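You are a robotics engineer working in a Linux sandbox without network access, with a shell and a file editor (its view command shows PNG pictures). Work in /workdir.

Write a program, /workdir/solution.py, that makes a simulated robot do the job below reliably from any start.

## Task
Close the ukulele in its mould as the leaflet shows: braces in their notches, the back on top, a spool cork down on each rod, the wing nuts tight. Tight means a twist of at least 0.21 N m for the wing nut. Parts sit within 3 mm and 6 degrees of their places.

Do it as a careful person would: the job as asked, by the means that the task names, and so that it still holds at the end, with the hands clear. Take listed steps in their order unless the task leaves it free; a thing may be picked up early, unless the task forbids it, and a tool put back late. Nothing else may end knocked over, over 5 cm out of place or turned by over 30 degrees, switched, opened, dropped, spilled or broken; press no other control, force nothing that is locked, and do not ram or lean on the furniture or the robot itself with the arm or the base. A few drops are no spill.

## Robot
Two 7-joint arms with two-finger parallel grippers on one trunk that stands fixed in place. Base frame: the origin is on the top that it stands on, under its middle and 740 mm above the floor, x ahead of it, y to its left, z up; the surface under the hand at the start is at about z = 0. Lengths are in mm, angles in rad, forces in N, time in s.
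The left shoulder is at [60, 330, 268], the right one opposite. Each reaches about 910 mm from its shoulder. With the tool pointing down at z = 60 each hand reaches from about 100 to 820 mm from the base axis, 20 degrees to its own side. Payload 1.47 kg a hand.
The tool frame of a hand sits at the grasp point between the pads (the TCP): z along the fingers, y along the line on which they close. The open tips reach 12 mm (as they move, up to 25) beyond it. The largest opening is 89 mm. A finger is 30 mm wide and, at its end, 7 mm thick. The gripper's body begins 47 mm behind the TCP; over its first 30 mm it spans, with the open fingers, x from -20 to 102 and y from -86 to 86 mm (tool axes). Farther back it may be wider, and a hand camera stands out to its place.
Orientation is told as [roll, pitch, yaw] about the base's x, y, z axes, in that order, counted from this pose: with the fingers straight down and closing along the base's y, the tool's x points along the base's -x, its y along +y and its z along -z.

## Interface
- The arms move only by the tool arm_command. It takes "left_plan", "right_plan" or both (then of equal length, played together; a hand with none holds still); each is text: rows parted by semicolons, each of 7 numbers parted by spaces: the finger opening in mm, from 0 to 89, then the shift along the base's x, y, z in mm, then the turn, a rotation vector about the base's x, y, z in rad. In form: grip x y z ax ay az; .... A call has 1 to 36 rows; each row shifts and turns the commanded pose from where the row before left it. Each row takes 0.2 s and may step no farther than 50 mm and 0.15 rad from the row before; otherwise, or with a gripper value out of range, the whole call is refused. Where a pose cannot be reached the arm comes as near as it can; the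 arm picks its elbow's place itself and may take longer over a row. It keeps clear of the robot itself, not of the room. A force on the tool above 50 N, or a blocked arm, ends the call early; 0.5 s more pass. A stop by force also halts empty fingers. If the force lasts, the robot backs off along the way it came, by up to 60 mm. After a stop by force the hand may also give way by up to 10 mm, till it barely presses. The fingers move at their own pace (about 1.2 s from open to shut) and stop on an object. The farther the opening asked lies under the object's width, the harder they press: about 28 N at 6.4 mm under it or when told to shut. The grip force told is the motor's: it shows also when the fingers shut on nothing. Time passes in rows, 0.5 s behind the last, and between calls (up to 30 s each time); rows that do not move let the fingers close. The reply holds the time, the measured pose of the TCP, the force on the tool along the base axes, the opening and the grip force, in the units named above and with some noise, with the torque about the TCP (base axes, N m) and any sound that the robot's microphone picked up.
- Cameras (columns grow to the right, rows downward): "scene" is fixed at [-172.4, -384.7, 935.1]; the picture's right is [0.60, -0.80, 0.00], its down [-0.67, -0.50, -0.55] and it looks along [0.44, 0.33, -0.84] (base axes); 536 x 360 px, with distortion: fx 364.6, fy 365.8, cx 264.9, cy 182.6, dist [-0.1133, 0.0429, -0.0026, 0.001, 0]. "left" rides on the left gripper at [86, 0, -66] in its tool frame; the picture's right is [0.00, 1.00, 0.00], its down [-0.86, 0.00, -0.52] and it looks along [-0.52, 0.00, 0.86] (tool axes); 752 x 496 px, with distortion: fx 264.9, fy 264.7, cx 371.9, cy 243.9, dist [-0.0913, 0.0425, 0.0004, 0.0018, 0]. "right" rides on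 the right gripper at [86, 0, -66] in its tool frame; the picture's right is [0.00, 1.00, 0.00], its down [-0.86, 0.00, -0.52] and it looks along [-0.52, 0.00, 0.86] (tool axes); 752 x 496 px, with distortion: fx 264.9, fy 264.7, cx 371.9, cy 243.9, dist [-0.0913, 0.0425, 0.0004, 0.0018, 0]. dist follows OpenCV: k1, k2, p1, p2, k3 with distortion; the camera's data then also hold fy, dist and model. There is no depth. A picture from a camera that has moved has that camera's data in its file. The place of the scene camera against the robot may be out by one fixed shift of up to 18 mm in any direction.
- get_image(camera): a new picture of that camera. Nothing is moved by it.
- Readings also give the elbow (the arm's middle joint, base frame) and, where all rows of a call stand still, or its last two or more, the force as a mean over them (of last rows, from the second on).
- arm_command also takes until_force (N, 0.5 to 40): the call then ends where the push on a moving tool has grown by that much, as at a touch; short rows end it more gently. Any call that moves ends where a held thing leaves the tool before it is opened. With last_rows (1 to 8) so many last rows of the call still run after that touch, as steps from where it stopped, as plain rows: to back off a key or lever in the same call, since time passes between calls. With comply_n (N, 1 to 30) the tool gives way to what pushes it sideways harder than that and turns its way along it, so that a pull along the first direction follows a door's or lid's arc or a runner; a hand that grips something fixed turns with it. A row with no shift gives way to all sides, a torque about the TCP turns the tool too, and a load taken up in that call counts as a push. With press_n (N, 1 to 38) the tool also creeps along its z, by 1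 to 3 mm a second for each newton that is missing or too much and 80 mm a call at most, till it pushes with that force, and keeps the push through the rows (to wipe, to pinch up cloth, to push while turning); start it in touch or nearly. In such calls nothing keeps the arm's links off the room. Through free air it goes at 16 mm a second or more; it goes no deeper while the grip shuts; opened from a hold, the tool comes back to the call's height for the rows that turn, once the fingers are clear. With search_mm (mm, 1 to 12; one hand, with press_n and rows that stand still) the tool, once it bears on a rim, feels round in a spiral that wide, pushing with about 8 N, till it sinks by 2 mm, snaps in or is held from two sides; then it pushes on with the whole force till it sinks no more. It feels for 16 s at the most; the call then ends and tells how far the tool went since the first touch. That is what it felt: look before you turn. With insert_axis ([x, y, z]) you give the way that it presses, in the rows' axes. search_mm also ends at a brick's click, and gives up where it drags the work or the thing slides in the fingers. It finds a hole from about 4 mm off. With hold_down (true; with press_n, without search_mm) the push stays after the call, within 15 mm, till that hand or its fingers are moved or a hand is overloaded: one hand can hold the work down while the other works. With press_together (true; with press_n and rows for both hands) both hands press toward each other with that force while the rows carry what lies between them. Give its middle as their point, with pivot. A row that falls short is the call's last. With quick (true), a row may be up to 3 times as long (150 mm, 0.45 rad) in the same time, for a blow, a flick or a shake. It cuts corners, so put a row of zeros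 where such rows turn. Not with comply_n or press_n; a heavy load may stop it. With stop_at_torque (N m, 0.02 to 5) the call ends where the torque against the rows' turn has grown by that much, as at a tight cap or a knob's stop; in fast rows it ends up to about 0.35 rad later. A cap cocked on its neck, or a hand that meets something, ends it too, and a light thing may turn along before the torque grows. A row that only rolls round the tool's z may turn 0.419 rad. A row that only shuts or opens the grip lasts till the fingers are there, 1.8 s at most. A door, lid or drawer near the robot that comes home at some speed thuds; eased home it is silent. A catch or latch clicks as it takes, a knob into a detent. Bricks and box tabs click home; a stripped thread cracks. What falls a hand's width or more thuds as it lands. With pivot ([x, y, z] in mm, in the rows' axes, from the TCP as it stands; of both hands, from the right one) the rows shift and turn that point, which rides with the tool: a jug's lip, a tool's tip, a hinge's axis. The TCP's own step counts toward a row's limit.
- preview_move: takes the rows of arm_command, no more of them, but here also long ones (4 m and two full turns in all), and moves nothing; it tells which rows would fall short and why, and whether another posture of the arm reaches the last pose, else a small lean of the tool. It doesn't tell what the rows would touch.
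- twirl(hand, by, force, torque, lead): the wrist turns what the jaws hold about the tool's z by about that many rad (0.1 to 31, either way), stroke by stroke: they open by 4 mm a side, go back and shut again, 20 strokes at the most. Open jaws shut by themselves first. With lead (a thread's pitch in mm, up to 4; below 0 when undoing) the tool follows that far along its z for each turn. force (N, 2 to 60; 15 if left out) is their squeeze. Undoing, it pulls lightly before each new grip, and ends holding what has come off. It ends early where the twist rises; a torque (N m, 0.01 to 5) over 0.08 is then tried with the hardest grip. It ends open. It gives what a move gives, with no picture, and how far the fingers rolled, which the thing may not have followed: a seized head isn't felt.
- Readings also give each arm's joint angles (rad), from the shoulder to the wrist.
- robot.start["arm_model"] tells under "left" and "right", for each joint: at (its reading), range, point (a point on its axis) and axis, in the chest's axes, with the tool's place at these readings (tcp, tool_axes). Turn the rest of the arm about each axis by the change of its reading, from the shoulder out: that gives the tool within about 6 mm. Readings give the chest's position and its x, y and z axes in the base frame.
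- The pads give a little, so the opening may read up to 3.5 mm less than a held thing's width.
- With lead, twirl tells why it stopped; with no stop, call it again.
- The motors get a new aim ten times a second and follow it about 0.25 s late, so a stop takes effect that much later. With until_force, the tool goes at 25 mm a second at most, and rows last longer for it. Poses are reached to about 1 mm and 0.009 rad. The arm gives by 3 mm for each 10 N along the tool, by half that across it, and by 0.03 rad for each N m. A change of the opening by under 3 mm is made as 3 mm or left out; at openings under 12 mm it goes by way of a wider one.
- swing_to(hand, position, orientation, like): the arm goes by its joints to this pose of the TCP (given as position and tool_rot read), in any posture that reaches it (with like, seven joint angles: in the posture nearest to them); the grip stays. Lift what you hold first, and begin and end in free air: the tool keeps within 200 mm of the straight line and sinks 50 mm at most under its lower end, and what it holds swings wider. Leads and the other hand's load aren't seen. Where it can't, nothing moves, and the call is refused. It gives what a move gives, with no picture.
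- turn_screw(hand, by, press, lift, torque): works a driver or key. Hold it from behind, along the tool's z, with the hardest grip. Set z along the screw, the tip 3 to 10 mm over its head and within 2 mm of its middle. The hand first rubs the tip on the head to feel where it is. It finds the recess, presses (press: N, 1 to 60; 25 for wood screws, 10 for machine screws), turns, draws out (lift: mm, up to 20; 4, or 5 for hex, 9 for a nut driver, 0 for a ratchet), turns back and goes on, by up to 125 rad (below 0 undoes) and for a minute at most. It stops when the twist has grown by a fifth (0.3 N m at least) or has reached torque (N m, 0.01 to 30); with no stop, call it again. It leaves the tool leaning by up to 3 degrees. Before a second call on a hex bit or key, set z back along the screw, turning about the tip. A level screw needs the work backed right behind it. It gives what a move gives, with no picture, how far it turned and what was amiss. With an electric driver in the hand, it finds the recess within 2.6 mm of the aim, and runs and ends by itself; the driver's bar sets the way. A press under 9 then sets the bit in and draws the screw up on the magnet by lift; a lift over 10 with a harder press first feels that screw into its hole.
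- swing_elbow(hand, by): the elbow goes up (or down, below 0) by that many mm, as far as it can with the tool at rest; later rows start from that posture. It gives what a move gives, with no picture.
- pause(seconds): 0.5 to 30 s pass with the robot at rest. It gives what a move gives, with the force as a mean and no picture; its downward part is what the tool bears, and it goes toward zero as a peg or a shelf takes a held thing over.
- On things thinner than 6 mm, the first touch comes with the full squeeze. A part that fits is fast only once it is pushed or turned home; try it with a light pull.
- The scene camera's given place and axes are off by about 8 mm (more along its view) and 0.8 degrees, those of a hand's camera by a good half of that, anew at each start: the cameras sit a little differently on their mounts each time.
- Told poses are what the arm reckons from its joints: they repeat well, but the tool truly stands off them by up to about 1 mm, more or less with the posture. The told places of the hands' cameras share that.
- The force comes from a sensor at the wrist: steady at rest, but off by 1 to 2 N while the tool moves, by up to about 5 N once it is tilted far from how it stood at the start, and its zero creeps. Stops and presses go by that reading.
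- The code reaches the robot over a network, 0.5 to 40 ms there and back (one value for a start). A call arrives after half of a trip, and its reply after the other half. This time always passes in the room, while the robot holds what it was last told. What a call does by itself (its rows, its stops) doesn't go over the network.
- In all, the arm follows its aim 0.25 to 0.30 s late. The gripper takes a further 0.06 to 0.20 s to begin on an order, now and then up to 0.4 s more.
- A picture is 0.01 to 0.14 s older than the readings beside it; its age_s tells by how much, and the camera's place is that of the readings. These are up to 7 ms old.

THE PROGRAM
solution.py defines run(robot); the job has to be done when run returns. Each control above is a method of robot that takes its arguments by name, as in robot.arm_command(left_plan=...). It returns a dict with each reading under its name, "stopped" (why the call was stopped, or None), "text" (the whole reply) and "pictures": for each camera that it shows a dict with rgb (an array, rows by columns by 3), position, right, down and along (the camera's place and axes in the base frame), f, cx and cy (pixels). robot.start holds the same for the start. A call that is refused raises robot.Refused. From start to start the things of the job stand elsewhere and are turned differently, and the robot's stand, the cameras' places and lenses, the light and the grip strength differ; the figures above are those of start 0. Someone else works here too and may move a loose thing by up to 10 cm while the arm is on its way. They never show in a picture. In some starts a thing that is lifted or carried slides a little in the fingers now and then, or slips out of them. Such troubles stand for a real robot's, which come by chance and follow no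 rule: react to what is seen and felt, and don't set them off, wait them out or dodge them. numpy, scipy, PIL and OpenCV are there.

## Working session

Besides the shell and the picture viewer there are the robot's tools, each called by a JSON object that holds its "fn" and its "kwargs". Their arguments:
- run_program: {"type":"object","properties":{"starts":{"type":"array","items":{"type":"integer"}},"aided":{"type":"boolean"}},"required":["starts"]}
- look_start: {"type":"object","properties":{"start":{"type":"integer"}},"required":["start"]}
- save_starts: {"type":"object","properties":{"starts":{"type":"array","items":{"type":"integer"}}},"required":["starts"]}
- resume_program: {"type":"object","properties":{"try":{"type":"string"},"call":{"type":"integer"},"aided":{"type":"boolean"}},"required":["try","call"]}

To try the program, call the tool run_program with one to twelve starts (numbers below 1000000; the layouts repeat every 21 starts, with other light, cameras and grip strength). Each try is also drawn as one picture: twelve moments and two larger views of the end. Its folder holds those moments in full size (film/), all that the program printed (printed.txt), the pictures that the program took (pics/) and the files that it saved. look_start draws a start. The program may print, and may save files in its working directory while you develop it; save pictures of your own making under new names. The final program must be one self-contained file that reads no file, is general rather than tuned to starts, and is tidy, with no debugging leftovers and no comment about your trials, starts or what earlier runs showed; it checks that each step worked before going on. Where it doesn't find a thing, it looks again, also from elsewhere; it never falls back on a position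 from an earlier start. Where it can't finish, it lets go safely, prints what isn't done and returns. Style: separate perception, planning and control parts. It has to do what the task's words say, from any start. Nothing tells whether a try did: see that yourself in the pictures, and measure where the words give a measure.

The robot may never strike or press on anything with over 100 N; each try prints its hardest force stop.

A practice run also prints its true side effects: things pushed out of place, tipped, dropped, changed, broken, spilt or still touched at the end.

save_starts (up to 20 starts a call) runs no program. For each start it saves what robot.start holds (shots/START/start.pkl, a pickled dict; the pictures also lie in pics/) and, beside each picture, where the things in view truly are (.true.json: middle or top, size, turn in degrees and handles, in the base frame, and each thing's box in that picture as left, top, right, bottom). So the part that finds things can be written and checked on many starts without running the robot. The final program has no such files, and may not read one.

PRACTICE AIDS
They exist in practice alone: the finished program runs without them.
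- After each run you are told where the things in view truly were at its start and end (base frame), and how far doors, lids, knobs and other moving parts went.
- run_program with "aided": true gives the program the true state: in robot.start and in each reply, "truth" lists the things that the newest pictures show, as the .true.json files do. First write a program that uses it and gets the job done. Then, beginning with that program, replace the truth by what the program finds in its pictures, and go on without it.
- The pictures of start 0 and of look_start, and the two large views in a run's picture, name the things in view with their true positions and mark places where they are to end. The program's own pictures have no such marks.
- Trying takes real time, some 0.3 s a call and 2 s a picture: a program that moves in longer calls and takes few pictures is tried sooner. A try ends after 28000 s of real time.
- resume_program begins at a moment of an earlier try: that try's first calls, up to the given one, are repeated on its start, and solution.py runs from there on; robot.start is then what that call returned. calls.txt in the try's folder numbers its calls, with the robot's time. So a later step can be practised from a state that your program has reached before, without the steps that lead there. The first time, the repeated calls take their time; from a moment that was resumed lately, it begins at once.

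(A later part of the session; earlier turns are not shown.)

```bash
cd /workdir; cat src/35_grid.py src/40_picture.py src/50_find.py src/52_check.py
```

```text
class Grid:
    """A regular grid over a rectangle of the bench."""

    def __init__(self, low, high, step):
        self.low, self.step = np.array(low, float), step
        xs, ys = (np.arange(a, b + step / 2, step) for a, b in zip(low, high))
        self.xy = np.stack(np.meshgrid(xs, ys, indexing='ij'), -1)
        self.shape = self.xy.shape[:2]

    def at(self, z):
        return np.dstack([self.xy, np.broadcast_to(z, self.shape)])

    def cell(self, points):
        index = np.rint((np.asarray(points)[..., :2] - self.low) / self.step).astype(int)
        return index[..., 0].clip(0, self.shape[0] - 1), index[..., 1].clip(0, self.shape[1] - 1)


# ======================================================================================
# Perception: pictures, and fitting shapes to them
# ======================================================================================

MAT = ((-0.14, 0.11), (-0.05, 0.05), (-0.9, 0.7))


@dataclass
class Camera:
    """What has been learnt about one hand's camera: how it sits on the tool and how the mat looks to it.

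    The frame turns what its arm reckons into poses that hold for both arms."""
    mount: np.ndarray = field(default_factory=CAMERA_IN_TOOL.copy)
    mat_colour: np.ndarray = field(default_factory=lambda: np.zeros(3))
    frame: np.ndarray = field(default_factory=lambda: np.eye(4))


class Picture:
    """One picture of a hand's camera, with the tool's told pose and what the robot itself hides."""

    def __init__(self, data, camera, tool, opening, robot_balls):
        self.camera, self.tool = camera, tool
        self.focus = np.array([data['f'], data.get('fy', data['f'])])
        self.middle = np.array([data['cx'], data['cy']])
        self.distortion = data.get('dist', np.zeros(5))
        self.rgb, self.opening, self.robot_balls = data['rgb'], opening, robot_balls
        self.develop()

    def develop(self):
        """Works out what shows, where the mat is, and the colours against the mat's near them."""
        self.clear = self.not_hidden()
        log = np.log(cv2.GaussianBlur(self.rgb.astype(np.float32), (0, 0), 0.6) + 12)
        log -= self.camera.mat_colour.astype(np.float32)
        mat = (likeness_to(MAT, cv2.GaussianBlur(log, (0, 0), 0.7)) > 0.5) & (self.clear > 0)
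        _, labels, stats, _ = cv2.connectedComponentsWithStats(
            cv2.morphologyEx(mat.astype(np.uint8), cv2.MORPH_OPEN, np.ones((2, 2), np.uint8)), connectivity=4)
        self.mat = (mat & (labels > 0) & (stats[:, cv2.CC_STAT_AREA] > 250)[labels]).astype(np.uint8)
        light, share = (cv2.resize(cv2.GaussianBlur(a[::4, ::4].astype(np.float32), (0, 0), 7), log.shape[1::-1])
                        for a in (log[..., 1] * self.mat, self.mat))
        self.log = ((log - (light / (share + 0.02))[..., None]) * 4096).astype(np.int16)

    @property
    def pose(self):
        return self.camera.frame @ self.tool @ self.camera.mount

    def pixels(self, points):
        """Where points of the camera's frame show; far outside the picture if they can't."""
        k1, k2, p1, p2, k3 = self.distortion
        n = points[..., :2] / np.maximum(points[..., 2:], 1.0)
        r2 = dot(n, n)[..., None]
        n, r2 = n * np.sqrt(np.minimum(1, 4 / (r2 + 1e-9))), np.minimum(r2, 4)
        skew = np.array([p2, p1])
        n = n * (1 + r2 * (k1 + r2 * (k2 + r2 * k3)) + 2 * dot(n, skew)[..., None]) + r2 * skew
        return self.middle + self.focus * n

    def project(self, points):
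        return self.pixels(carry(inverse(self.pose), points))

    def not_hidden(self):
        clear, opening = np.ones(self.rgb.shape[:2], np.uint8), self.opening
        clear[int(self.middle[1] + 0.76 * self.focus[1]):] = 0
        tip, from_tool = finger_reach(opening), inverse(self.camera.mount)
        for side in (1, -1):
            link = np.vstack([corners((-17, 17), (opening / 2 - 2, opening / 2 + 16), (tip - 36,)),
                              corners((-17, 17), (10, opening / 2 + 50), (tip - 72,))]) * (1, side, 1)
            for solid in (finger_box(opening, side), link):
                paint(clear, self.pixels(carry(from_tool, solid)), 0)
        for ball in self.robot_balls:
            middle = carry(inverse(self.pose), ball[:3])
            if middle[2] > ball[3]:
                paint(clear, self.pixels(middle + circle(ball[3] + 4) @ triad(middle, X)[:, ::-1].T), 0)
        return cv2.erode(clear, np.ones((5, 5), np.uint8), borderValue=0)

    def with_fingers(self):
        """The same picture with nothing counted as hidden."""
        bare = copy.copy(self)
        bare.clear = np.ones_like(self.clear)
        return bare

    def sample(self, image, pixels, outside=cv2.BORDER_REPLICATE):
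        pixels = np.asarray(pixels, np.float32)
        values = cv2.remap(image, pixels if pixels.ndim == 3 else pixels[None], None, cv2.INTER_LINEAR,
                           borderMode=outside)
        return values if pixels.ndim == 3 else values[0]

    def colours(self, pixels):
        return self.sample(self.log, pixels) / np.float32(4096)

    def shows(self, pixels):
        return self.sample(self.clear, pixels, cv2.BORDER_CONSTANT) > 0

    def likeness(self, colour, points):
        """How well the picture fits a colour at some points, and whether it shows them."""
        pixels = self.project(points)
        seen = self.shows(pixels)
        return (likeness_to(colour, self.colours(pixels)) * seen).astype(np.float32), seen


def likeness_to(colour, log, softness=(0.16, 0.04, 0.16)):
    red, green, blue = np.moveaxis(log, -1, 0)
    likeness = 1.0
    for value, (low, high), soft in zip((red - blue, green - (red + blue) / 2, green), colour, softness):
        likeness = likeness * np.clip(0.5 + np.minimum(value - low, high - value) / soft, 0, 1)
    return likeness


def paint(image, pixels, value):
    """Fills the convex hull of some pixels."""
    cv2.fillConvexPoly(image, cv2.convexHull(np.rint(pixels * 16).astype(np.int32)), value, shift=4)


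def within(hull, pixels):
    """Whether pixels lie in a convex polygon."""
    sides, offsets = np.roll(hull, -1, 0) - hull, pixels[:, None] - hull
    return (sides[:, 0] * offsets[..., 1] - sides[:, 1] * offsets[..., 0] >= 0).all(1)


def edge_points(shape, picture, T, spacing=2.5):
    """Points on the edges that a shape shows, at pose T in the camera's frame.

    Gives their places on the shape, their pixels, the outward directions there, and their tints."""
    def pixels_of(points):
        return picture.pixels(carry(T, points))

    rings = []
    for solid in shape.solids + shape.covers:
        points = carry(T, solid)
        flat = 100 * points[:, :2] / np.maximum(points[:, 2:], 1.0)
        rings.append(solid[cv2.convexHull(flat.astype(np.float32), returnPoints=False)[:, 0]])
    up = (picture.pose @ T)[2, :3]
    lines = [(line, tint) for line, tint in shape.lines if unit(np.cross(np.roll(line, -1, 0), line).sum(0)) @ up > 0.7]
    found = []
    for i, (ring, tint) in enumerate([(ring, shape.tint) for ring in rings[:len(shape.solids)]] + lines):
        ring = np.vstack([ring, ring[:1]])
        run = np.r_[0, np.cumsum(norm(np.diff(pixels_of(ring), axis=0)) + 1e-6)]
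        at = np.linspace(0, run[-1], int(np.clip(run[-1] / spacing, 8, 200)), endpoint=False) + 0.5
        points, before, after = (np.stack([np.interp(at + d, run, ring[:, k], period=run[-1]) for k in range(3)], -1)
                                 for d in (0, -1, 1))
        pixels, along = pixels_of(points), unit(pixels_of(after) - pixels_of(before))
        outward = along[:, ::-1] * (1, -1)
        keep = picture.shows(pixels)
        for j, other in enumerate(rings):
            if i < len(shape.solids) and j != i:
                keep &= ~within(pixels_of(other), pixels + outward)
        found.append((points[keep], pixels[keep], outward[keep], np.tile(tint, (keep.sum(), 1))))
    return [np.concatenate(column) for column in zip(*found)]


def edge_offsets(picture, pixels, outward, tints, reach):
    """How far outward of each pixel the tint falls off, and how steeply."""
    steps = np.arange(-reach - 2, reach + 2.1, 0.5)
    line = pixels[:, None] + outward[:, None] * steps[:, None]
    along = (outward[:, ::-1] * (1, -1))[:, None]
    profile = sum(dot(picture.colours(line + k * along), tints[:, None]) for k in (-1, 0, 1)) / 3
    fall = -2 * gaussian_filter1d(profile, 1.2, order=1, mode='nearest')
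    inner = fall[:, 1:-1]
    peaks = (inner >= fall[:, :-2]) & (inner > fall[:, 2:]) & picture.shows(line)[:, 1:-1] & (abs(steps[1:-1]) <= reach)
    merit = peaks * np.sqrt(inner.clip(0)) / (1 + (steps[1:-1] / reach) ** 2)
    rows, best = np.arange(len(pixels)), merit.argmax(1) + 1
    a, b, c = fall[rows, best - 1], fall[rows, best], fall[rows, best + 1]
    return steps[best] + 0.25 * (c - a) / np.maximum(2 * b - a - c, 1e-6), b * (merit.max(1) > 0)


def agreement(shape, picture, T):
    """The share of a shape's edges, at pose T, that the picture bears out; 0 if it shows too few."""
    _, pixels, outward, tints = edge_points(shape, picture, inverse(picture.pose) @ T)
    if len(pixels) < 12:
        return 0.0
    offset, steepness = edge_offsets(picture, pixels, outward, tints, 2)
    return float(np.mean(np.clip(steepness / 0.08, 0, 1) * np.clip(1.75 - abs(offset), 0, 1)))


def fit(shape, pictures, locate, spread, reaches, start=None):
    """Finds the values for which the shape's edges lie on those in the pictures.

    locate(values, picture) is the shape's pose in that camera's frame; the values are expected
    around zero with the given spread. Blur may move all edges a little outward or inward."""
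    spread = np.array(spread, float)
    values = np.zeros(len(spread)) if start is None else start
    for reach in reaches:
        slopes, misses, weights = [], [], []
        for picture in pictures:
            points, pixels, outward, tints = edge_points(shape, picture, locate(values, picture))
            if len(points) < 4:
                continue
            offset, steepness = edge_offsets(picture, pixels, outward, tints, reach)
            moved = [picture.pixels(carry(locate(values + step, picture), points)) for step in np.diag(spread) / 100]
            slopes.append(np.c_[100 * dot(np.array(moved) - pixels, outward).T, np.full(len(points), 0.3)])
            misses.append(offset)
            weights.append(np.clip((steepness - 0.02) / 0.08, 0, 1))
        if not slopes:
            break
        J, miss, weight = np.vstack(slopes), np.concatenate(misses), np.concatenate(weights)
        step = np.zeros(len(spread) + 1)
        for _ in range(5):
            w = 2 * weight / (1 + ((miss - J @ step) / (0.4 * reach)) ** 2) ** 2
            step = np.linalg.solve(J.T @ (J * w[:, None]) + np.eye(len(step)),
                                   J.T @ (w * miss) - np.r_[values / spread, 0])
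        values = values + step[:-1] * spread
    return values


# ======================================================================================
# Perception: the mould and the parts
# ======================================================================================

BOARD_COLOUR = ((0.55, 1.5), (-0.3, 0.15), (-2, 1))


def learn_mat_colour(camera, pictures):
    """The mat is the bluest colour that fills much of the pictures."""
    log = np.log(np.concatenate([cv2.blur(p.rgb, (4, 4))[::4, ::4][p.clear[::4, ::4] > 0] for p in pictures]) + 12.0)
    blue = log[:, 2] - log[:, 0]
    counts, bins = np.histogram(blue, np.arange(-0.5, 1, 0.01))
    counts = gaussian_filter1d(counts / len(blue), 2)
    peaks = np.flatnonzero((counts > 0.005) & (counts >= np.maximum(np.roll(counts, 1), np.roll(counts, -1))))
    camera.mat_colour = np.median(log[abs(blue - bins[peaks[-1]]) < 0.04], 0)
    for picture in pictures:
        picture.develop()


def peaks_of(score, least, apart, most):
    """The cells of the highest local maxima."""
    tops = np.argwhere((score > least) & (score >= cv2.dilate(score, np.ones((apart, apart), np.uint8))))
    kept = []
    for cell in tops[np.argsort(-score[tuple(tops.T)])][:200]:
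        if len(kept) < most and all(abs(cell - other).max() > apart / 2 for other in kept):
            kept.append(cell)
    return [tuple(cell) for cell in kept]


def outline_matches(likeness, seen, grid, outline, yaws, rim, least, most):
    """Places where an outline, filled, covers the colour while a rim around it doesn't.

    Gives (score, spot) pairs; a perfect match scores 1."""
    reach = int((norm(outline).max() + rim) / grid.step) + 2
    margin = 2 * int(rim / grid.step) + 1
    best, best_yaw = np.zeros(grid.shape, np.float32), np.zeros(grid.shape)
    for yaw in yaws:
        inside = np.zeros((2 * reach + 1,) * 2, np.uint8)
        corners_at = carry(turn(Z, yaw), outline)[:, 1::-1] / grid.step + reach
        cv2.fillPoly(inside, [np.rint(corners_at * 16).astype(np.int32)], 1, shift=4)
        around = cv2.dilate(inside, cv2.getStructuringElement(cv2.MORPH_ELLIPSE, (margin, margin))) - inside
        kernel = (inside / inside.sum() - around / around.sum()).astype(np.float32)
        score = cv2.filter2D(likeness + np.float32(0.3) * ~seen, -1, kernel, borderType=cv2.BORDER_REPLICATE)
        best_yaw[score > best], best = yaw, np.maximum(best, score)
    return [(best[cell], shift(*grid.xy[cell]) @ turn(Z, best_yaw[cell]))
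            for cell in peaks_of(best, least, 2 * int(12 / grid.step) + 1, most)]


def around(xy, radius, step):
    return Grid(np.array(xy[:2]) - radius, np.array(xy[:2]) + radius, step)


def find_mould(pictures):
    """The mould's pose, roughly, or None."""
    outline = np.array([(-112, -155, 0), (-112, 155, 0), (112, 155, 0), (112, -155, 0)], float)
    best, least = None, 0.5
    for picture in pictures:
        grid = around(place(picture.pose), 600, 5)
        likeness, seen = picture.likeness(BOARD_COLOUR, grid.at(BOARD_TOP))
        for _, spot in outline_matches(likeness, seen, grid, outline, np.radians(range(0, 180, 5)), 25, 0.35, 2):
            for guess in (spot, spot @ turn(Z, math.pi)):
                T = guess @ twist(fit(MOULD, [picture], lambda v, p: inverse(p.pose) @ guess @ twist(v),
                                      (15, 15, 8, 0.01, 0.01, 0.1), (14, 10, 6, 4, 2, 2)))
                belief = agreement(Shape([], WARM, MOULD.lines), picture, T)
                if belief > least:
                    best, least = shift(*place(T)[:2]) @ turn(Z, heading(T)), belief
    return best


def calibrate(camera, pictures, mould):
    """Fits a camera's place on its hand and the mould's pose, as that hand reckons it.

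    The fingers tell best where the camera sits, and the mould from several sides which way it looks."""
    tips = shift(z=finger_reach(pictures[0].opening))

    def mount(v):
        return tips @ twist(v) @ inverse(tips) @ camera.mount

    def fit_to_mould(spread, reaches):
        v = fit(MOULD, pictures, lambda v, p: inverse(p.tool @ mount(v[4:])) @ mould @ shift(*v[:3]) @ turn(Z, v[3]),
                spread, reaches)
        return mount(v[4:]), mould @ shift(*v[:3]) @ turn(Z, v[3])

    camera.mount, mould = fit_to_mould((6, 6, 0.01, 0.03, 3, 3, 5, 0.007, 0.007, 0.007), (14, 10, 6, 4, 3, 2))
    camera.mount = mount(fit(fingers(pictures[0].opening), [picture.with_fingers() for picture in pictures],
                             lambda v, p: inverse(mount(v)), (2, 2, 2, 1e-4, 1e-4, 1e-4), (6, 4, 3, 2, 2)))
    camera.mount, mould = fit_to_mould((2, 2, 2, 0.005, 0.003, 0.003, 0.003, 0.005, 0.005, 0.005), (4, 3, 2, 2))
    for picture in pictures:
        picture.develop()
    return mould


class Floor:
    """The mat and the flat tops on it, each a convex outline with its height."""

    def __init__(self, tops=()):
        self.tops = [(convex_outline(points)[:, :2], height) for points, height in tops]

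    def height(self, points):
        height = np.zeros(len(points))
        for outline, top in self.tops:
            height[within(outline, points[:, :2])] = top
        return height

    def spot(self, kind, near):
        """The frame under a part that has settled about there; a brace may lean from one top to another."""
        level = shift(*place(near)[:2]) @ turn(Z, heading(near))
        run = np.linspace(0.5, kind.length / 2 if kind in BRACES else 1, 40)
        behind, ahead = (self.height(carry(level, side * run[:, None] * X)) for side in (-1, 1))
        slopes = (ahead - behind[:, None]) / (run + run[:, None])
        middles = behind[:, None] + slopes * run[:, None]
        return level @ shift(z=middles.max()) @ turn(Y, -math.atan(slopes.flat[middles.argmax()]))


def refine(part, pictures, floor, reaches=(8, 5, 3, 2, 2)):
    """Moves a lying part to where the pictures show it."""
    kind, rest = part.kind, part.kind.rests[part.rest]
    spread = (8, 8, 0.5, 0.04, 0.015, 0.2) if kind in BRACES else (8, 8, 0.4, 0.01, 0.01, 0.3)
    for stage in (reaches[:-2], reaches[-2:]):
        spot = floor.spot(kind, part.spot)
        values = fit(kind.shape, pictures, lambda v, p: inverse(p.pose) @ spot @ twist(v) @ rest, spread, stage)
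        part.pose = spot @ twist(values) @ rest
    part.belief = np.mean([agreement(kind.shape, picture, part.pose) for picture in pictures]) - kind.doubts[part.rest]
    return part


def seen_from_above(pictures, colour, points):
    """How well the pictures fit a colour at some points, and whether any shows them; steep views count most."""
    total = weights = 0.0
    for picture in pictures:
        likeness, seen = picture.likeness(colour, points)
        weight = seen * unit(place(picture.pose) - points)[..., 2] ** 12
        total, weights = total + weight * likeness, weights + weight
    return (total / np.maximum(weights, 1e-9)).astype(np.float32), weights > 0


def best_views(pictures, points, count):
    """The nearest and steepest pictures that show the points, taken from different places."""
    def merit(picture):
        sight = place(picture.pose) - points.mean(0)
        return picture.shows(picture.project(points)).mean() ** 3 * unit(sight)[2] ** 3 / norm(sight)

    views = []
    for picture in sorted((picture for picture in pictures if merit(picture) > 0), key=merit, reverse=True):
        if all(norm(place(picture.pose) - place(view.pose)) > 40 for view in views):
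            views.append(picture)
    return views[:count]


def brace_at(spot, pictures, height):
    """The kind of brace whose length fits a pale bar best, its spot, and a score."""
    run, matches = np.arange(-170.0, 171.0), []
    lines = [spot @ turn(Z, yaw) @ shift(0, side) for yaw in np.radians((-3, -1.5, 0, 1.5, 3)) for side in (-1.5, 0, 1.5)]
    (pale, shown), (left, _), (right, _) = (
        seen_from_above(pictures, BRACES[0].colour, np.array([carry(line, run[:, None] * X + (0, side, height))
                                                              for line in lines])) for side in (0, 9, -9))
    profiles = np.where(shown, np.clip(3 * (pale - np.minimum(left, right)) - 1, -1, 1), -0.3)
    for (line, profile), kind in itertools.product(zip(lines, profiles), BRACES):
        scores = np.convolve(profile, np.ones(int(kind.length)), 'same') * (abs(run) < kind.length / 2)
        matches.append((kind, line @ shift(run[scores.argmax()]), scores.max()))
    return max(matches, key=lambda match: match[2])


def guesses_in(pictures, kind, grid, level, allowed):
    """For each likely place of such a part on a top of that level, its score and the ways it may lie there."""
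    def matches(height, outline, yaws, rim, least):
        likeness, seen = seen_from_above(pictures, kind.colour, grid.at(level + height))
        return [(min(1, score / least / 2), spot) for score, spot in
                outline_matches(likeness, seen, grid, outline, np.radians(yaws), rim, least, 30) if allowed(place(spot))]

    if kind in BRACES:
        bar = convex_outline(corners((-40, 40), (-2.5, 2.5), (0,)))
        bars = [brace_at(spot, pictures, level + 12) for _, spot in matches(12, bar, range(0, 180, 4), 9, 0.25)]
        return [(score / like.length, [Part(like, spot @ rest, i) for i, rest in enumerate(like.rests)])
                for like, spot, score in sorted(bars, key=lambda bar: -bar[2]) if score > 0.5 * like.length]
    if kind is BRACE_REST:
        found, yaws = matches(4, convex_outline(kind.points), range(0, 180, 2), 14, 0.3)[:2], [0]
    elif kind is BACK:
        found, yaws = matches(2, body_line(4, 0), range(0, 360, 6), 16, 0.35)[:2], [0, 180]
    elif kind is SPOOL:
        found, yaws = matches(14, circle(17), [0], 12, 0.4)[:10], range(0, 180, 30)
    else:
        found, yaws = matches(7, circle(14), [0], 12, 0.13)[:10], range(0, 360, 30)
    return [(score, [Part(kind, spot @ turn(Z, math.radians(yaw)) @ rest, i) for i, rest in enumerate(kind.rests)
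                     for yaw in (yaws[:1] if kind is SPOOL and not i else yaws)]) for score, spot in found]


def overlaps(a, b):
    """Whether two findings stand for the same part."""
    if a.kind in BRACES and b.kind in BRACES:
        along, across = abs(carry(inverse(a.spot), place(b.spot))[:2])
        return along < a.kind.length / 2 + 30 and across < 8 and abs(a.spot[:3, 0] @ b.spot[:3, 0]) > 0.97
    return a.kind is b.kind and norm(place(a.pose) - place(b.pose)) < a.kind.length / 2


def find_parts(kind, pictures, grid, floor, allowed, level=0.0):
    """The parts of a kind (of any length, for braces) within a grid, surest first."""
    found = []
    for score, guesses in guesses_in(pictures, kind, grid, level, allowed):
        if any(overlaps(part, guesses[0]) for part in found):
            continue
        views = best_views(pictures, guesses[0].points + level * Z, 4)
        if not views:
            continue
        guesses = sorted((refine(guess, views[:3], floor, (6, 4, 2)) for guess in guesses), key=lambda g: -g.belief)
        views = sorted(views, key=lambda view: -agreement(guesses[0].kind.shape, view, guesses[0].pose))[:3]
        part = max((refine(guess, views, floor, (4, 3, 2, 2)) for guess in guesses[:4]), key=lambda g: g.belief)
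        part.belief *= score
        if part.belief > 0.5 and not any(overlaps(other, part) for other in found):
            found.append(part)
    return sorted(found, key=lambda part: -part.belief)


# ======================================================================================
# Perception: closer looks
# ======================================================================================

def shows_enough(picture, part):
    return picture.shows(picture.project(part.points)).mean() > 0.3


def in_fingers(held, picture):
    """The held part as a picture shows it; it may have slid and swivelled between the pads."""
    pads = shift(z=finger_reach(picture.opening) - 5)
    from_tool = inverse(picture.camera.mount)

    def slid(start, v):
        return pads @ twist((v[0], v[1], v[2], 0, v[3], 0)) @ inverse(pads) @ start

    def found_from(x):
        start = shift(x) @ held.pose
        T = slid(start, fit(held.kind.shape, [picture], lambda v, p: from_tool @ slid(start, v),
                            (2, 0.2, 0.5, 0.012), (10, 7, 5, 3, 3)))
        return replace(held, pose=T, belief=agreement(held.kind.shape, picture, picture.pose @ from_tool @ T))

    return max(map(found_from, (0, -3, 3, -7, 7)), key=lambda part: part.belief - norm(place(part.pose) - place(held.pose)) / 100)


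def in_seat(part, picture):
    """How well a picture bears out that a part sits about where it was put."""
    values = fit(part.kind.shape, [picture], lambda v, p: inverse(p.pose) @ part.pose @ twist(v),
                 (0.7, 0.7, 0.5, 0.003, 0.003, 0.01), (4, 3, 2))
    return agreement(part.kind.shape, picture, part.pose @ twist(values))
```

```bash
cd /workdir; cat src/55_bench.py src/60_space.py src/62_views.py src/64_grasps.py
```

```text
# ======================================================================================
# Perception: the bench
# ======================================================================================

LEVELS = np.array([5, 9, 15, 20, 28, 38, 50, 62, 73, 84, 92, 98, 106, 114, 123, 132, 143, 155, 167, 180, 205, 235, 275,
                   2000], np.float32)
TALLEST, WALL = LEVELS[-2:]


class Bench:
    """A map of how high things may stand. Each line of sight that ends on the mat proves its way free."""

    def __init__(self, shoulders, robot_balls):
        self.grid = Grid((-250, -900), (900, 1100), 2.5)
        self.carved = np.full(self.grid.shape, TALLEST)
        self.mat_views = np.zeros(self.grid.shape, np.uint8)
        self.robot_room = np.concatenate([circle(ball[3] + 30, count=8) + ball[:3] for ball in robot_balls]
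                                         + [corners((0, 520), (-450, 450), (0,))])
        for middle, radius, height in ([(s, 230, 155) for s in shoulders] + [(s, 85, 0) for s in shoulders]
                                       + [(CAMERA_POST[0], 65, 0)]):
            self.lower(circle(radius) + middle[:3], height)

    def cells(self, points):
        return (np.asarray(points)[:, 1::-1] - self.grid.low[::-1]) / self.grid.step

    def mask(self, polygon, margin=0.0):
        mask = np.zeros(self.grid.shape, np.uint8)
        cv2.fillPoly(mask, [np.rint(self.cells(polygon) * 16).astype(np.int32)], 1, shift=4)
        size = 2 * round(margin / self.grid.step) + 1
        return cv2.dilate(mask, cv2.getStructuringElement(cv2.MORPH_ELLIPSE, (size, size))) > 0

    def lower(self, polygon, height):
        mask = self.mask(polygon)
        self.carved[mask] = np.minimum(self.carved[mask], height)

    def carve(self, picture):
        ground = picture.sample(picture.mat, picture.project(self.grid.at(0)), cv2.BORDER_CONSTANT)
        self.mat_views = cv2.add(self.mat_views, self.clear_sight(place(picture.pose), ground))

    def clear_sight(self, eye, ground):
        """Lowers the map to the lines of sight from an eye to the cells where it sees the ground."""
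        ground = cv2.erode(ground * (norm(self.grid.xy - eye[:2]) < 1.8 * eye[2]), np.ones((2, 2), np.uint8))
        foot = self.cells(eye[None])[0]
        for z in np.r_[0, LEVELS[LEVELS < min(eye[2] - 40, TALLEST)]]:
            scale = 1 - z / eye[2]
            free = cv2.warpAffine(ground * 255, np.c_[scale * np.eye(2), (1 - scale) * foot], ground.shape[::-1])
            self.carved[(free > 200) & (self.carved > z)] = z
        return ground

    def mat_outline(self):
        seen = cv2.morphologyEx((self.mat_views > 0).astype(np.uint8), cv2.MORPH_OPEN, np.ones((3, 3), np.uint8))
        _, labels, stats, _ = cv2.connectedComponentsWithStats(seen)
        areas = stats[1:, cv2.CC_STAT_AREA]
        large = np.r_[False, areas > 0.1 * areas.max(initial=0)][labels]
        return convex_outline(np.vstack([self.grid.at(0)[large], circle(10)]))

    def take_out(self, part, pictures):
        """Clears a part's own lump from the map; from now on its model stands for it."""
        for polygon, _ in footprints(part):
            mask = self.mask(polygon, 5)
            self.carved[mask] = 0
            for picture in pictures if part.kind is BACK else ():
                flat = mask & (picture.likeness(BACK.colour, self.grid.at(0))[0] > 0.5)
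                self.clear_sight(place(picture.pose), flat.astype(np.uint8))

    def lean_leaflet_back(self, heights, mould):
        """The leaflet behind the mould leans away from its foot, farther than sight lines to the mat can prove."""
        behind = self.mask(convex_outline(carry(mould, LEAFLET_GROUND)))
        rise = LEAFLET_SLOPE * self.grid.xy[..., 0]
        foot = np.where(behind, cv2.dilate(heights, np.ones((1, 7), np.uint8)) - rise, np.inf)
        heights[behind] = np.minimum(heights, np.minimum.accumulate(foot, 0) + rise)[behind]

    def heights(self, mould, parts):
        """The map with the walls, the mould and the given parts in it.

        The bench stands against walls ahead and on the right; it is open behind and adjoins another on the left."""
        mat = self.mat_outline()
        heights = self.carved.copy()
        if mould is not None:
            heights[self.mask(convex_outline(carry(mould, BOARD)), 5)] = 0
        heights = cv2.morphologyEx(heights, cv2.MORPH_OPEN, np.ones((3, 3), np.uint8))
        if mould is not None:
            self.lean_leaflet_back(heights, mould)
        heights[self.grid.xy[..., 0] < mat[:, 0].min() + 10] = 0
        room = convex_outline(np.vstack([mat, mat - 500 * X, mat + 420 * Y, self.robot_room]))
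        heights[~self.mask(room)] = WALL
        stamps = [stamp for part in parts for stamp in footprints(part)]
        if mould is not None:
            heights[self.mask(convex_outline(carry(mould, BOARD * (0.99, 0.993, 1))))] = BOARD_TOP
            heights[self.mask(carry(mould, body_line(3, 0)))] = RIM
            heights[self.mask(carry(mould, body_line(-11, 0)))] = BODY_FLOOR
            stamps += [(carry(mould, solid), top) for solid, top in MOULD_FITTINGS]
        for polygon, top in stamps:
            mask = self.mask(polygon)
            heights[mask] = np.maximum(heights[mask], top)
        return heights


def convex_outline(points):
    return points[cv2.convexHull(points[:, :2].astype(np.float32), returnPoints=False)[:, 0]]


def footprints(part):
    """Outlines from above, each with its height, that cover a part."""
    shape = part.kind.shape
    outlines = [convex_outline(carry(part.pose, solid)) for solid in shape.solids + shape.covers]
    outlines += [carry(part.pose, line) for line, _ in shape.lines if not shape.solids]
    tops = [carry(part.pose, points)[:, 2].max() for points in shape.solids + shape.covers + [l for l, _ in shape.lines]]
    return list(zip(outlines, tops))


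# ======================================================================================
# Planning: free space and arm motions
# ======================================================================================

class Space:
    """Distances to the things on the bench, from a map of their heights."""

    def __init__(self, grid, heights):
        self.grid = grid
        self.sideways = np.stack([
            np.maximum(cv2.distanceTransform((heights <= below).astype(np.uint8), cv2.DIST_L2, 5).clip(0, 500) - 0.5, 0)
            for below in np.r_[0, LEVELS[:-1]]], -1) * grid.step

    def clearance(self, points):
        above = np.maximum(points[..., 2:] - LEVELS, 0)
        return np.sqrt((self.sideways[self.grid.cell(points)] ** 2 + above ** 2).min(-1))


def ball_gaps(a, a_radii, b, b_radii):
    """The narrowest gap between two sets of balls."""
    squares = dot(a, a)[..., :, None] + dot(b, b)[..., None, :] - 2 * a @ transposed(b)
    return (np.sqrt(np.maximum(squares, 0)) - a_radii[:, None] - b_radii).min((-1, -2))


class Mover:
    """Plans collision-free motions for one arm while the other one stands still."""

    SWING_MARGIN = 22.0
    JOINT_WEIGHTS = np.array([1.0, 1.0, 1.0, 0.8, 0.6, 0.6, 0.3])

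    def __init__(self, arm, joints, space, other_balls):
        self.arm, self.joints, self.space = arm, joints, space
        self.others = np.vstack([CAMERA_POST, other_balls])

    def tool_gap(self, T, balls):
        """The gap between balls that ride on the tool and the things on the bench."""
        points = balls[:, :3] @ transposed(T[..., :3, :3]) + T[..., None, :3, 3]
        above_bench = np.where(balls[:, 3] > BLADE, points[..., 2], np.inf)
        return (np.minimum(self.space.clearance(points), above_bench) - balls[:, 3]).min(-1)

    def arm_gap(self, q, balls):
        """The gap between the arm's links and the bench, and between the robot's parts."""
        middles, T = self.arm.balls(q)
        radii, link = ARM_BALLS[:, 4], self.arm.ball_links
        tool = balls[:, :3] @ transposed(T[..., :3, :3]) + T[..., None, :3, 3]
        moving, low, high = link > 1, link <= 2, link >= 5
        everything = np.concatenate([middles[..., moving, :], tool], -2)
        front = np.concatenate([middles[..., high, :], tool], -2)
        return np.min([
            (np.minimum(self.space.clearance(middles[..., moving, :]), middles[..., moving, 2]) - radii[moving]).min(-1),
            ball_gaps(everything, np.r_[radii[moving], balls[:, 3]], self.others[:, :3], self.others[:, 3]),
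            ball_gaps(front, np.r_[radii[high], balls[:, 3]], middles[..., low, :], radii[low]),
            ball_gaps(tool, balls[:, 3], middles[..., link == 3, :], radii[link == 3]),
            ball_gaps(tool, balls[:, 3], middles[..., link == 5, :], radii[link == 5]) + 15], 0)

    def gap(self, q, balls):
        return np.minimum(self.arm_gap(q, balls), self.tool_gap(self.arm.forward(q), balls))

    def travel(self, q0, q1):
        return norm((q1 - q0) * self.JOINT_WEIGHTS)

    def awkwardness(self, q):
        """Low for postures with the elbow up, the wrist untwisted and the joints off their limits."""
        elbow = self.arm.balls(q)[0][..., 13, 2]
        room = np.minimum(q - self.arm.limits[:, 0], self.arm.limits[:, 1] - q)
        return (0.6 * abs(q[..., 2]) + 0.5 * abs(q[..., 4]) + (565 - elbow) / 250
                + 3 * np.maximum(0.4 - room, 0).sum(-1))

    def postures(self, poses, balls, roll=0.0, margin=10.0):
        """The postures at the first pose from which the arm can follow all poses, best first.

        At the last pose the wrist must also be free to roll on by the given angle."""
        q = cost = None
        for T in reversed(poses):
            options = self.arm.postures(T)
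            if q is None and roll:
                options = options[abs(options[:, 6] + self.arm.roll_sign * roll) < self.arm.limits[6, 1] - 0.25]
            own = self.awkwardness(options) / len(poses)
            if q is not None and len(options):
                jumps = abs(options[:, None] - q).max(-1)
                own = own + np.where(jumps < 0.6, cost + 0.5 * jumps, np.inf).min(1)
            best = np.argsort(own)[:60]
            best = best[np.isfinite(own[best])]
            if not len(best):
                return np.zeros((0, 7)), np.zeros(0)
            gap = self.arm_gap(options[best], balls)
            keep = gap > margin
            q, cost = options[best][keep], (own[best] + np.maximum(30 - gap, 0) / 30)[keep]
            if not len(q):
                break
        order = np.argsort(cost)
        return q[order], cost[order]

    def swing_is_free(self, q0, q1, balls, margin):
        share = np.linspace(0, 1, 3 + int(self.travel(q0, q1) / 0.04))[:, None]
        q = q0 + share * (q1 - q0)
        path = self.arm.forward(q)[:, :3, 3]
        off_line = norm(path - path[0] - share * (path[-1] - path[0])).max()
        sink = min(path[0, 2], path[-1, 2]) - path[:, 2].min()
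        if off_line > 170 or sink > 35:
            return False
        return bool((self.gap(q[1:-1:4], balls) > margin).all() and (self.gap(q[1:-1], balls) > margin).all())

    def route(self, q0, q1, balls, rng, direct=True):
        """Postures that lead from q0 to q1 by swings of the joints, or None (a lazy road map)."""
        margin = min(self.SWING_MARGIN, self.gap(np.array([q0, q1]), balls).min() - 2)
        if direct and self.swing_is_free(q0, q1, balls, margin):
            return [q1]
        for spread in (0.15, 0.35, 0.7, 1.0):
            share = np.clip(rng.random((250, 1)) + spread * rng.normal(size=(250, 7)) / 2, 0, 1)
            q = q0 + share * (q1 - q0) + spread * rng.normal(size=(250, 7)) * (0.7, 1, 0.7, 1, 0.7, 1, 0.3)
            q = np.clip(q, self.arm.limits[:, 0] + 0.2, self.arm.limits[:, 1] - 0.2)
            q = np.vstack([q0, q1, q[self.gap(q, balls) > self.SWING_MARGIN + 10]])
            lengths = self.travel(q, q[:, None]) ** 1.5 + 1.0
            lengths[0, 1] = lengths[1, 0] = np.inf
            proven = set()
            for _ in range(250):
                before = dijkstra(lengths, indices=1, return_predecessors=True)[1]
                if before[0] < 0:
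                    break
                path = [0]
                while path[-1] != 1:
                    path.append(before[path[-1]])
                for a, b in zip(path, path[1:]):
                    if (a, b) not in proven and not self.swing_is_free(q[a], q[b], balls, margin):
                        lengths[a, b] = lengths[b, a] = np.inf
                        break
                    proven.add((a, b))
                else:
                    return list(q[path[1:]])
        return None


# ======================================================================================
# Planning: where to look from, and where to wait
# ======================================================================================

def viewing(eye, target, yaw):
    """The tool pose that has the camera at the eye, with the clear part of its picture on the target."""
    sight = unit(np.asarray(target, float) - eye)
    T = pose(R=spin(unit(np.cross(sight, Z)), math.acos(-sight[2]))) @ tool_pose((0, 0, 0), yaw, 0.26)
    return shift(*(eye - carry(T, place(CAMERA_IN_TOOL)))) @ T


def views_of(target, eye, yaw):
    """Tool poses that show a target, each with a cost for how far it strays from the wanted eye and yaw."""
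    steps = [(0, 0, 0), (0, 0, 90)] + [step for radius in (70, 150, 260) for step in circle(radius, count=6)]
    return [(norm(np.array(step)) / 120 + abs(turned) / 1.5, viewing(np.add(eye, step), target, yaw + turned))
            for step in steps for turned in np.radians((0, 40, -40, 90, -90, 180))]


def survey_plan(mould, again):
    """Targets, eyes and yaws that cover the bench around the mould; they differ each time.

    The first time some views look in from outside, over the things that stand around."""
    height, aside, yaw = (430, 0, 0.0) if not again else (350, 100 * (again % 2), 0.9 * again)
    views = []
    for row, y in enumerate(range(aside - 420, aside + 421, 210)):
        columns = [(-220, yaw + math.pi / 2 * (-1) ** row), (60, yaw)] + [(230, yaw)] * (y < -100)
        views += [((x, y, 0), (x - 40 * (x > 100), y, height), turned) for x, turned in columns[::(-1) ** row]]
    if not again:
        views.insert(0, ((0, -600, 0), (0, -660, 400), 0))
        views.insert(7, ((290, -130, 0), (330, -130, 410), math.pi))
        views += [((40, 560, 0), (40, 620, 400), 0), ((290, 170, 0), (330, 170, 410), math.pi)]
    return [(place(mould) + target, place(mould) + eye, turned) for target, eye, turned in views]


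def waiting_postures(mover):
    """Postures with the hand drawn in, all round the arm's foot."""
    found = []
    for radius, azimuth in itertools.product((260, 380), np.radians(range(-150, 180, 30))):
        where = shift(*mover.arm.points[0]) @ turn(Z, azimuth) @ shift(radius, 0, 130)
        found += list(mover.postures([tool_pose(place(where), azimuth + math.pi)], OPEN_TOOL)[0][:1])
    return np.array(found).reshape(-1, 7)


# ======================================================================================
# Planning: grasps
# ======================================================================================

STAND_UP = 1.08  # the pitch at which a part that was taken lying is put down, so that it falls upright
NUT_ROLL = 4.4  # how far the wrist has to be able to turn over a nut


@dataclass(eq=False)
class Grasp:
    """The tool's pose in a part's frame, the part's width there, and the opening to come with.

    Its use tells what it is good for besides carrying: to 'seat' the part, to 'stand' it up, or to
    'pass' it to the other hand. A cramped one has a finger so near the board that it goes by feel."""
    tool: np.ndarray
    width: float
    opening: float
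    cost: float
    use: str = 'carry'
    cramped: bool = False


def pinch(x, y, low, yaw, pitch, width):
    """The tool pose whose finger tips, shut on that width, meet over (x, y) and end at the height low."""
    lean, toward_corner = tool_pose((0, 0, 0), yaw, pitch), np.clip(pitch * 30, -11, 11)
    tip = carry(lean, (-toward_corner, 0, finger_reach(width)))
    return shift(*((x, y, low + (15 - abs(toward_corner)) * abs(math.sin(pitch))) - tip)) @ lean


BY_THE_HUB = Grasp(pinch(0, 0, 4, 0, 0, 13), 13, 42, 0)  # opened so far, the fingers pass round a nut's wings


@functools.cache
def grasps_of(kind, rest):
    """The ways to take a part that lies in one of its rests."""
    found, quarter = [], math.pi / 2
    upright, leaning, steep = (0,), (0.15, 0.3, -0.15, -0.3), (0.55, -0.5, 0.8)
    any_pitch = upright + leaning + steep

    def add(use, x, y, low, yaws, pitches, width, rooms, cost=0.0):
        for yaw, pitch, (rank, room) in itertools.product(yaws, pitches, enumerate(rooms)):
            tool = inverse(kind.rests[rest]) @ pinch(x, y, low, yaw, pitch, width)
            found.append(Grasp(tool, width, round(width + room), cost + 2.5 * abs(pitch) + 0.3 * rank, use))

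    if kind in BRACES:
        end = kind.length / 2
        for x, (low, cost) in itertools.product((0, 12, -12, end - 30, 30 - end, end - 12, 12 - end),
                                                ((1.5, 0), (4, 1)) if rest else ((3, 0), (6.5, 0.6))):
            if rest:
                add('pass' if abs(x) > 14 else 'carry', x, 0, low, (0, math.pi), any_pitch, 13, (17, 9), cost + 0.5)
            else:
                add('seat' if abs(x) < 15 else 'carry', x, 0, low, (0, math.pi), upright + leaning, 7, (17, 9), cost + abs(x) / 30)
                add('carry', x, 0, low, (0, math.pi), steep, 7, (17, 9), cost + abs(x) / 30)
    elif kind is BACK:
        add('seat', 0, -8.5, 8, (quarter, -quarter), any_pitch, 22, (22,))
    elif kind is SPOOL:
        add('seat', 0, 0, 4, (0,), upright + leaning + steep[:2], 37, (18, 10))
        add('carry', 0, 0, 4, (0,), steep[2:], 37, (18, 10))
    elif not rest:
        add('seat', 0, 0, 11, (0, math.pi), upright, 2.6, (19,))
        add('carry', 0, 0, 10, (0, math.pi), leaning + steep, 2.6, (19,))
        add('carry', 0, 0, 7, (quarter, -quarter), any_pitch, 32.6, (14,), 0.5)
    else:
        add('stand', 0, -12, 1.3, (quarter,), upright, 32.6, (14, 9))
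        add('carry', 0, 0, 1.3, (0, math.pi), any_pitch, 16.8, (14, 9), 0.3)
        for yaw in np.radians(range(0, 360, 10)):
            points = carry(turn(Z, -yaw) @ kind.rests[rest], kind.points)
            a, b = points[points[:, 1].argmin()], points[points[:, 1].argmax()]
            width, skew = b[1] - a[1], abs(b[0] - a[0])
            for slack in (0, 1, -1) if skew < 0.65 * width else ():
                x, y, _ = carry(turn(Z, yaw), (a + b) / 2 + slack * (12.5 - skew / 2) * X)
                add('carry', x, y, 1.3, (yaw,), any_pitch if not slack else upright + leaning, width, (14, 9),
                    0.2 + 2 * skew / width + 0.3 * abs(slack))
    return found


def cramped_grasps(part, floor):
    """Pinches of a brace that lies along a low edge: one finger goes down hard by its side, as far as it can."""
    width, height = (13, 7) if part.rest else (7, 13)
    end, found, gap = part.kind.length / 2, [], 0.8
    for x, side in itertools.product((end - 3, 3 - end), (1, -1)):
        soles = [corners((x - 15, x + 15), side * np.array(span), (0,))
                 for span in ((width / 2 + gap, width / 2 + gap + 7), (-width / 2 - 15, -width / 2 - 8))]
        soles = [carry(part.spot, sole[abs(sole[:, 0]) < end]) for sole in soles]
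        top = carry(part.spot, (x, 0, height))[2]
        depth = min(top - floor.height(np.vstack(soles)).max(), height - 1.5, 7)
        if depth > -1 and floor.height(carry(part.spot, [(x, side * (width / 2 + d), 0) for d in range(4, 16)])).any():
            for yaw, pitch, lean in itertools.product((0, math.pi), (0, 0.3, -0.3, 0.55, -0.5), (0, 0.15, 0.3)):
                edge = shift(0, side * (width / 2 + gap), height - max(depth, 3))
                tool = edge @ turn(X, side * lean) @ shift(0, -side * (width + 9) / 2) @ pinch(x, 0, 0, yaw, pitch, width)
                cost = 6 - depth / 3 + (2.5 + max(0, 6 - depth)) * abs(pitch) + 3 * lean
                found.append(Grasp(inverse(part.kind.rests[part.rest]) @ tool, width, width + 9, cost,
                                   'pass' if part.rest else 'carry', cramped=True))
    return found


@functools.cache
def receiving_grasps(kind, given):
    """The ways in which the other hand can take a brace by its sides, that is held by its edges."""
    given_x = place(given.tool)[0]
    x = given_x - math.copysign(46, given_x) if abs(given_x) < 46 else 0
    return [Grasp(turn(X, flip) @ shift(z=-6.5) @ pinch(x, 0, 3, yaw, 0, 7), 7, 30, 0)
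            for flip in (0, math.pi) for yaw in (0, math.pi)]


def part_balls(part):
    """Balls that cover a part."""
    points = part.kind.points
    if part.kind in BRACES:
        points = np.linspace(-X, X, 15) * part.kind.length / 2
    elif len(points) > 30:
        points = points[::len(points) // 24]
    return np.c_[carry(part.pose, points), np.full(len(points), BLADE if part.kind in BRACES else 2)]


def laden_balls(kind, grasp, opening):
    return np.vstack([tool_balls(opening), part_balls(Part(kind, inverse(grasp.tool)))])
```

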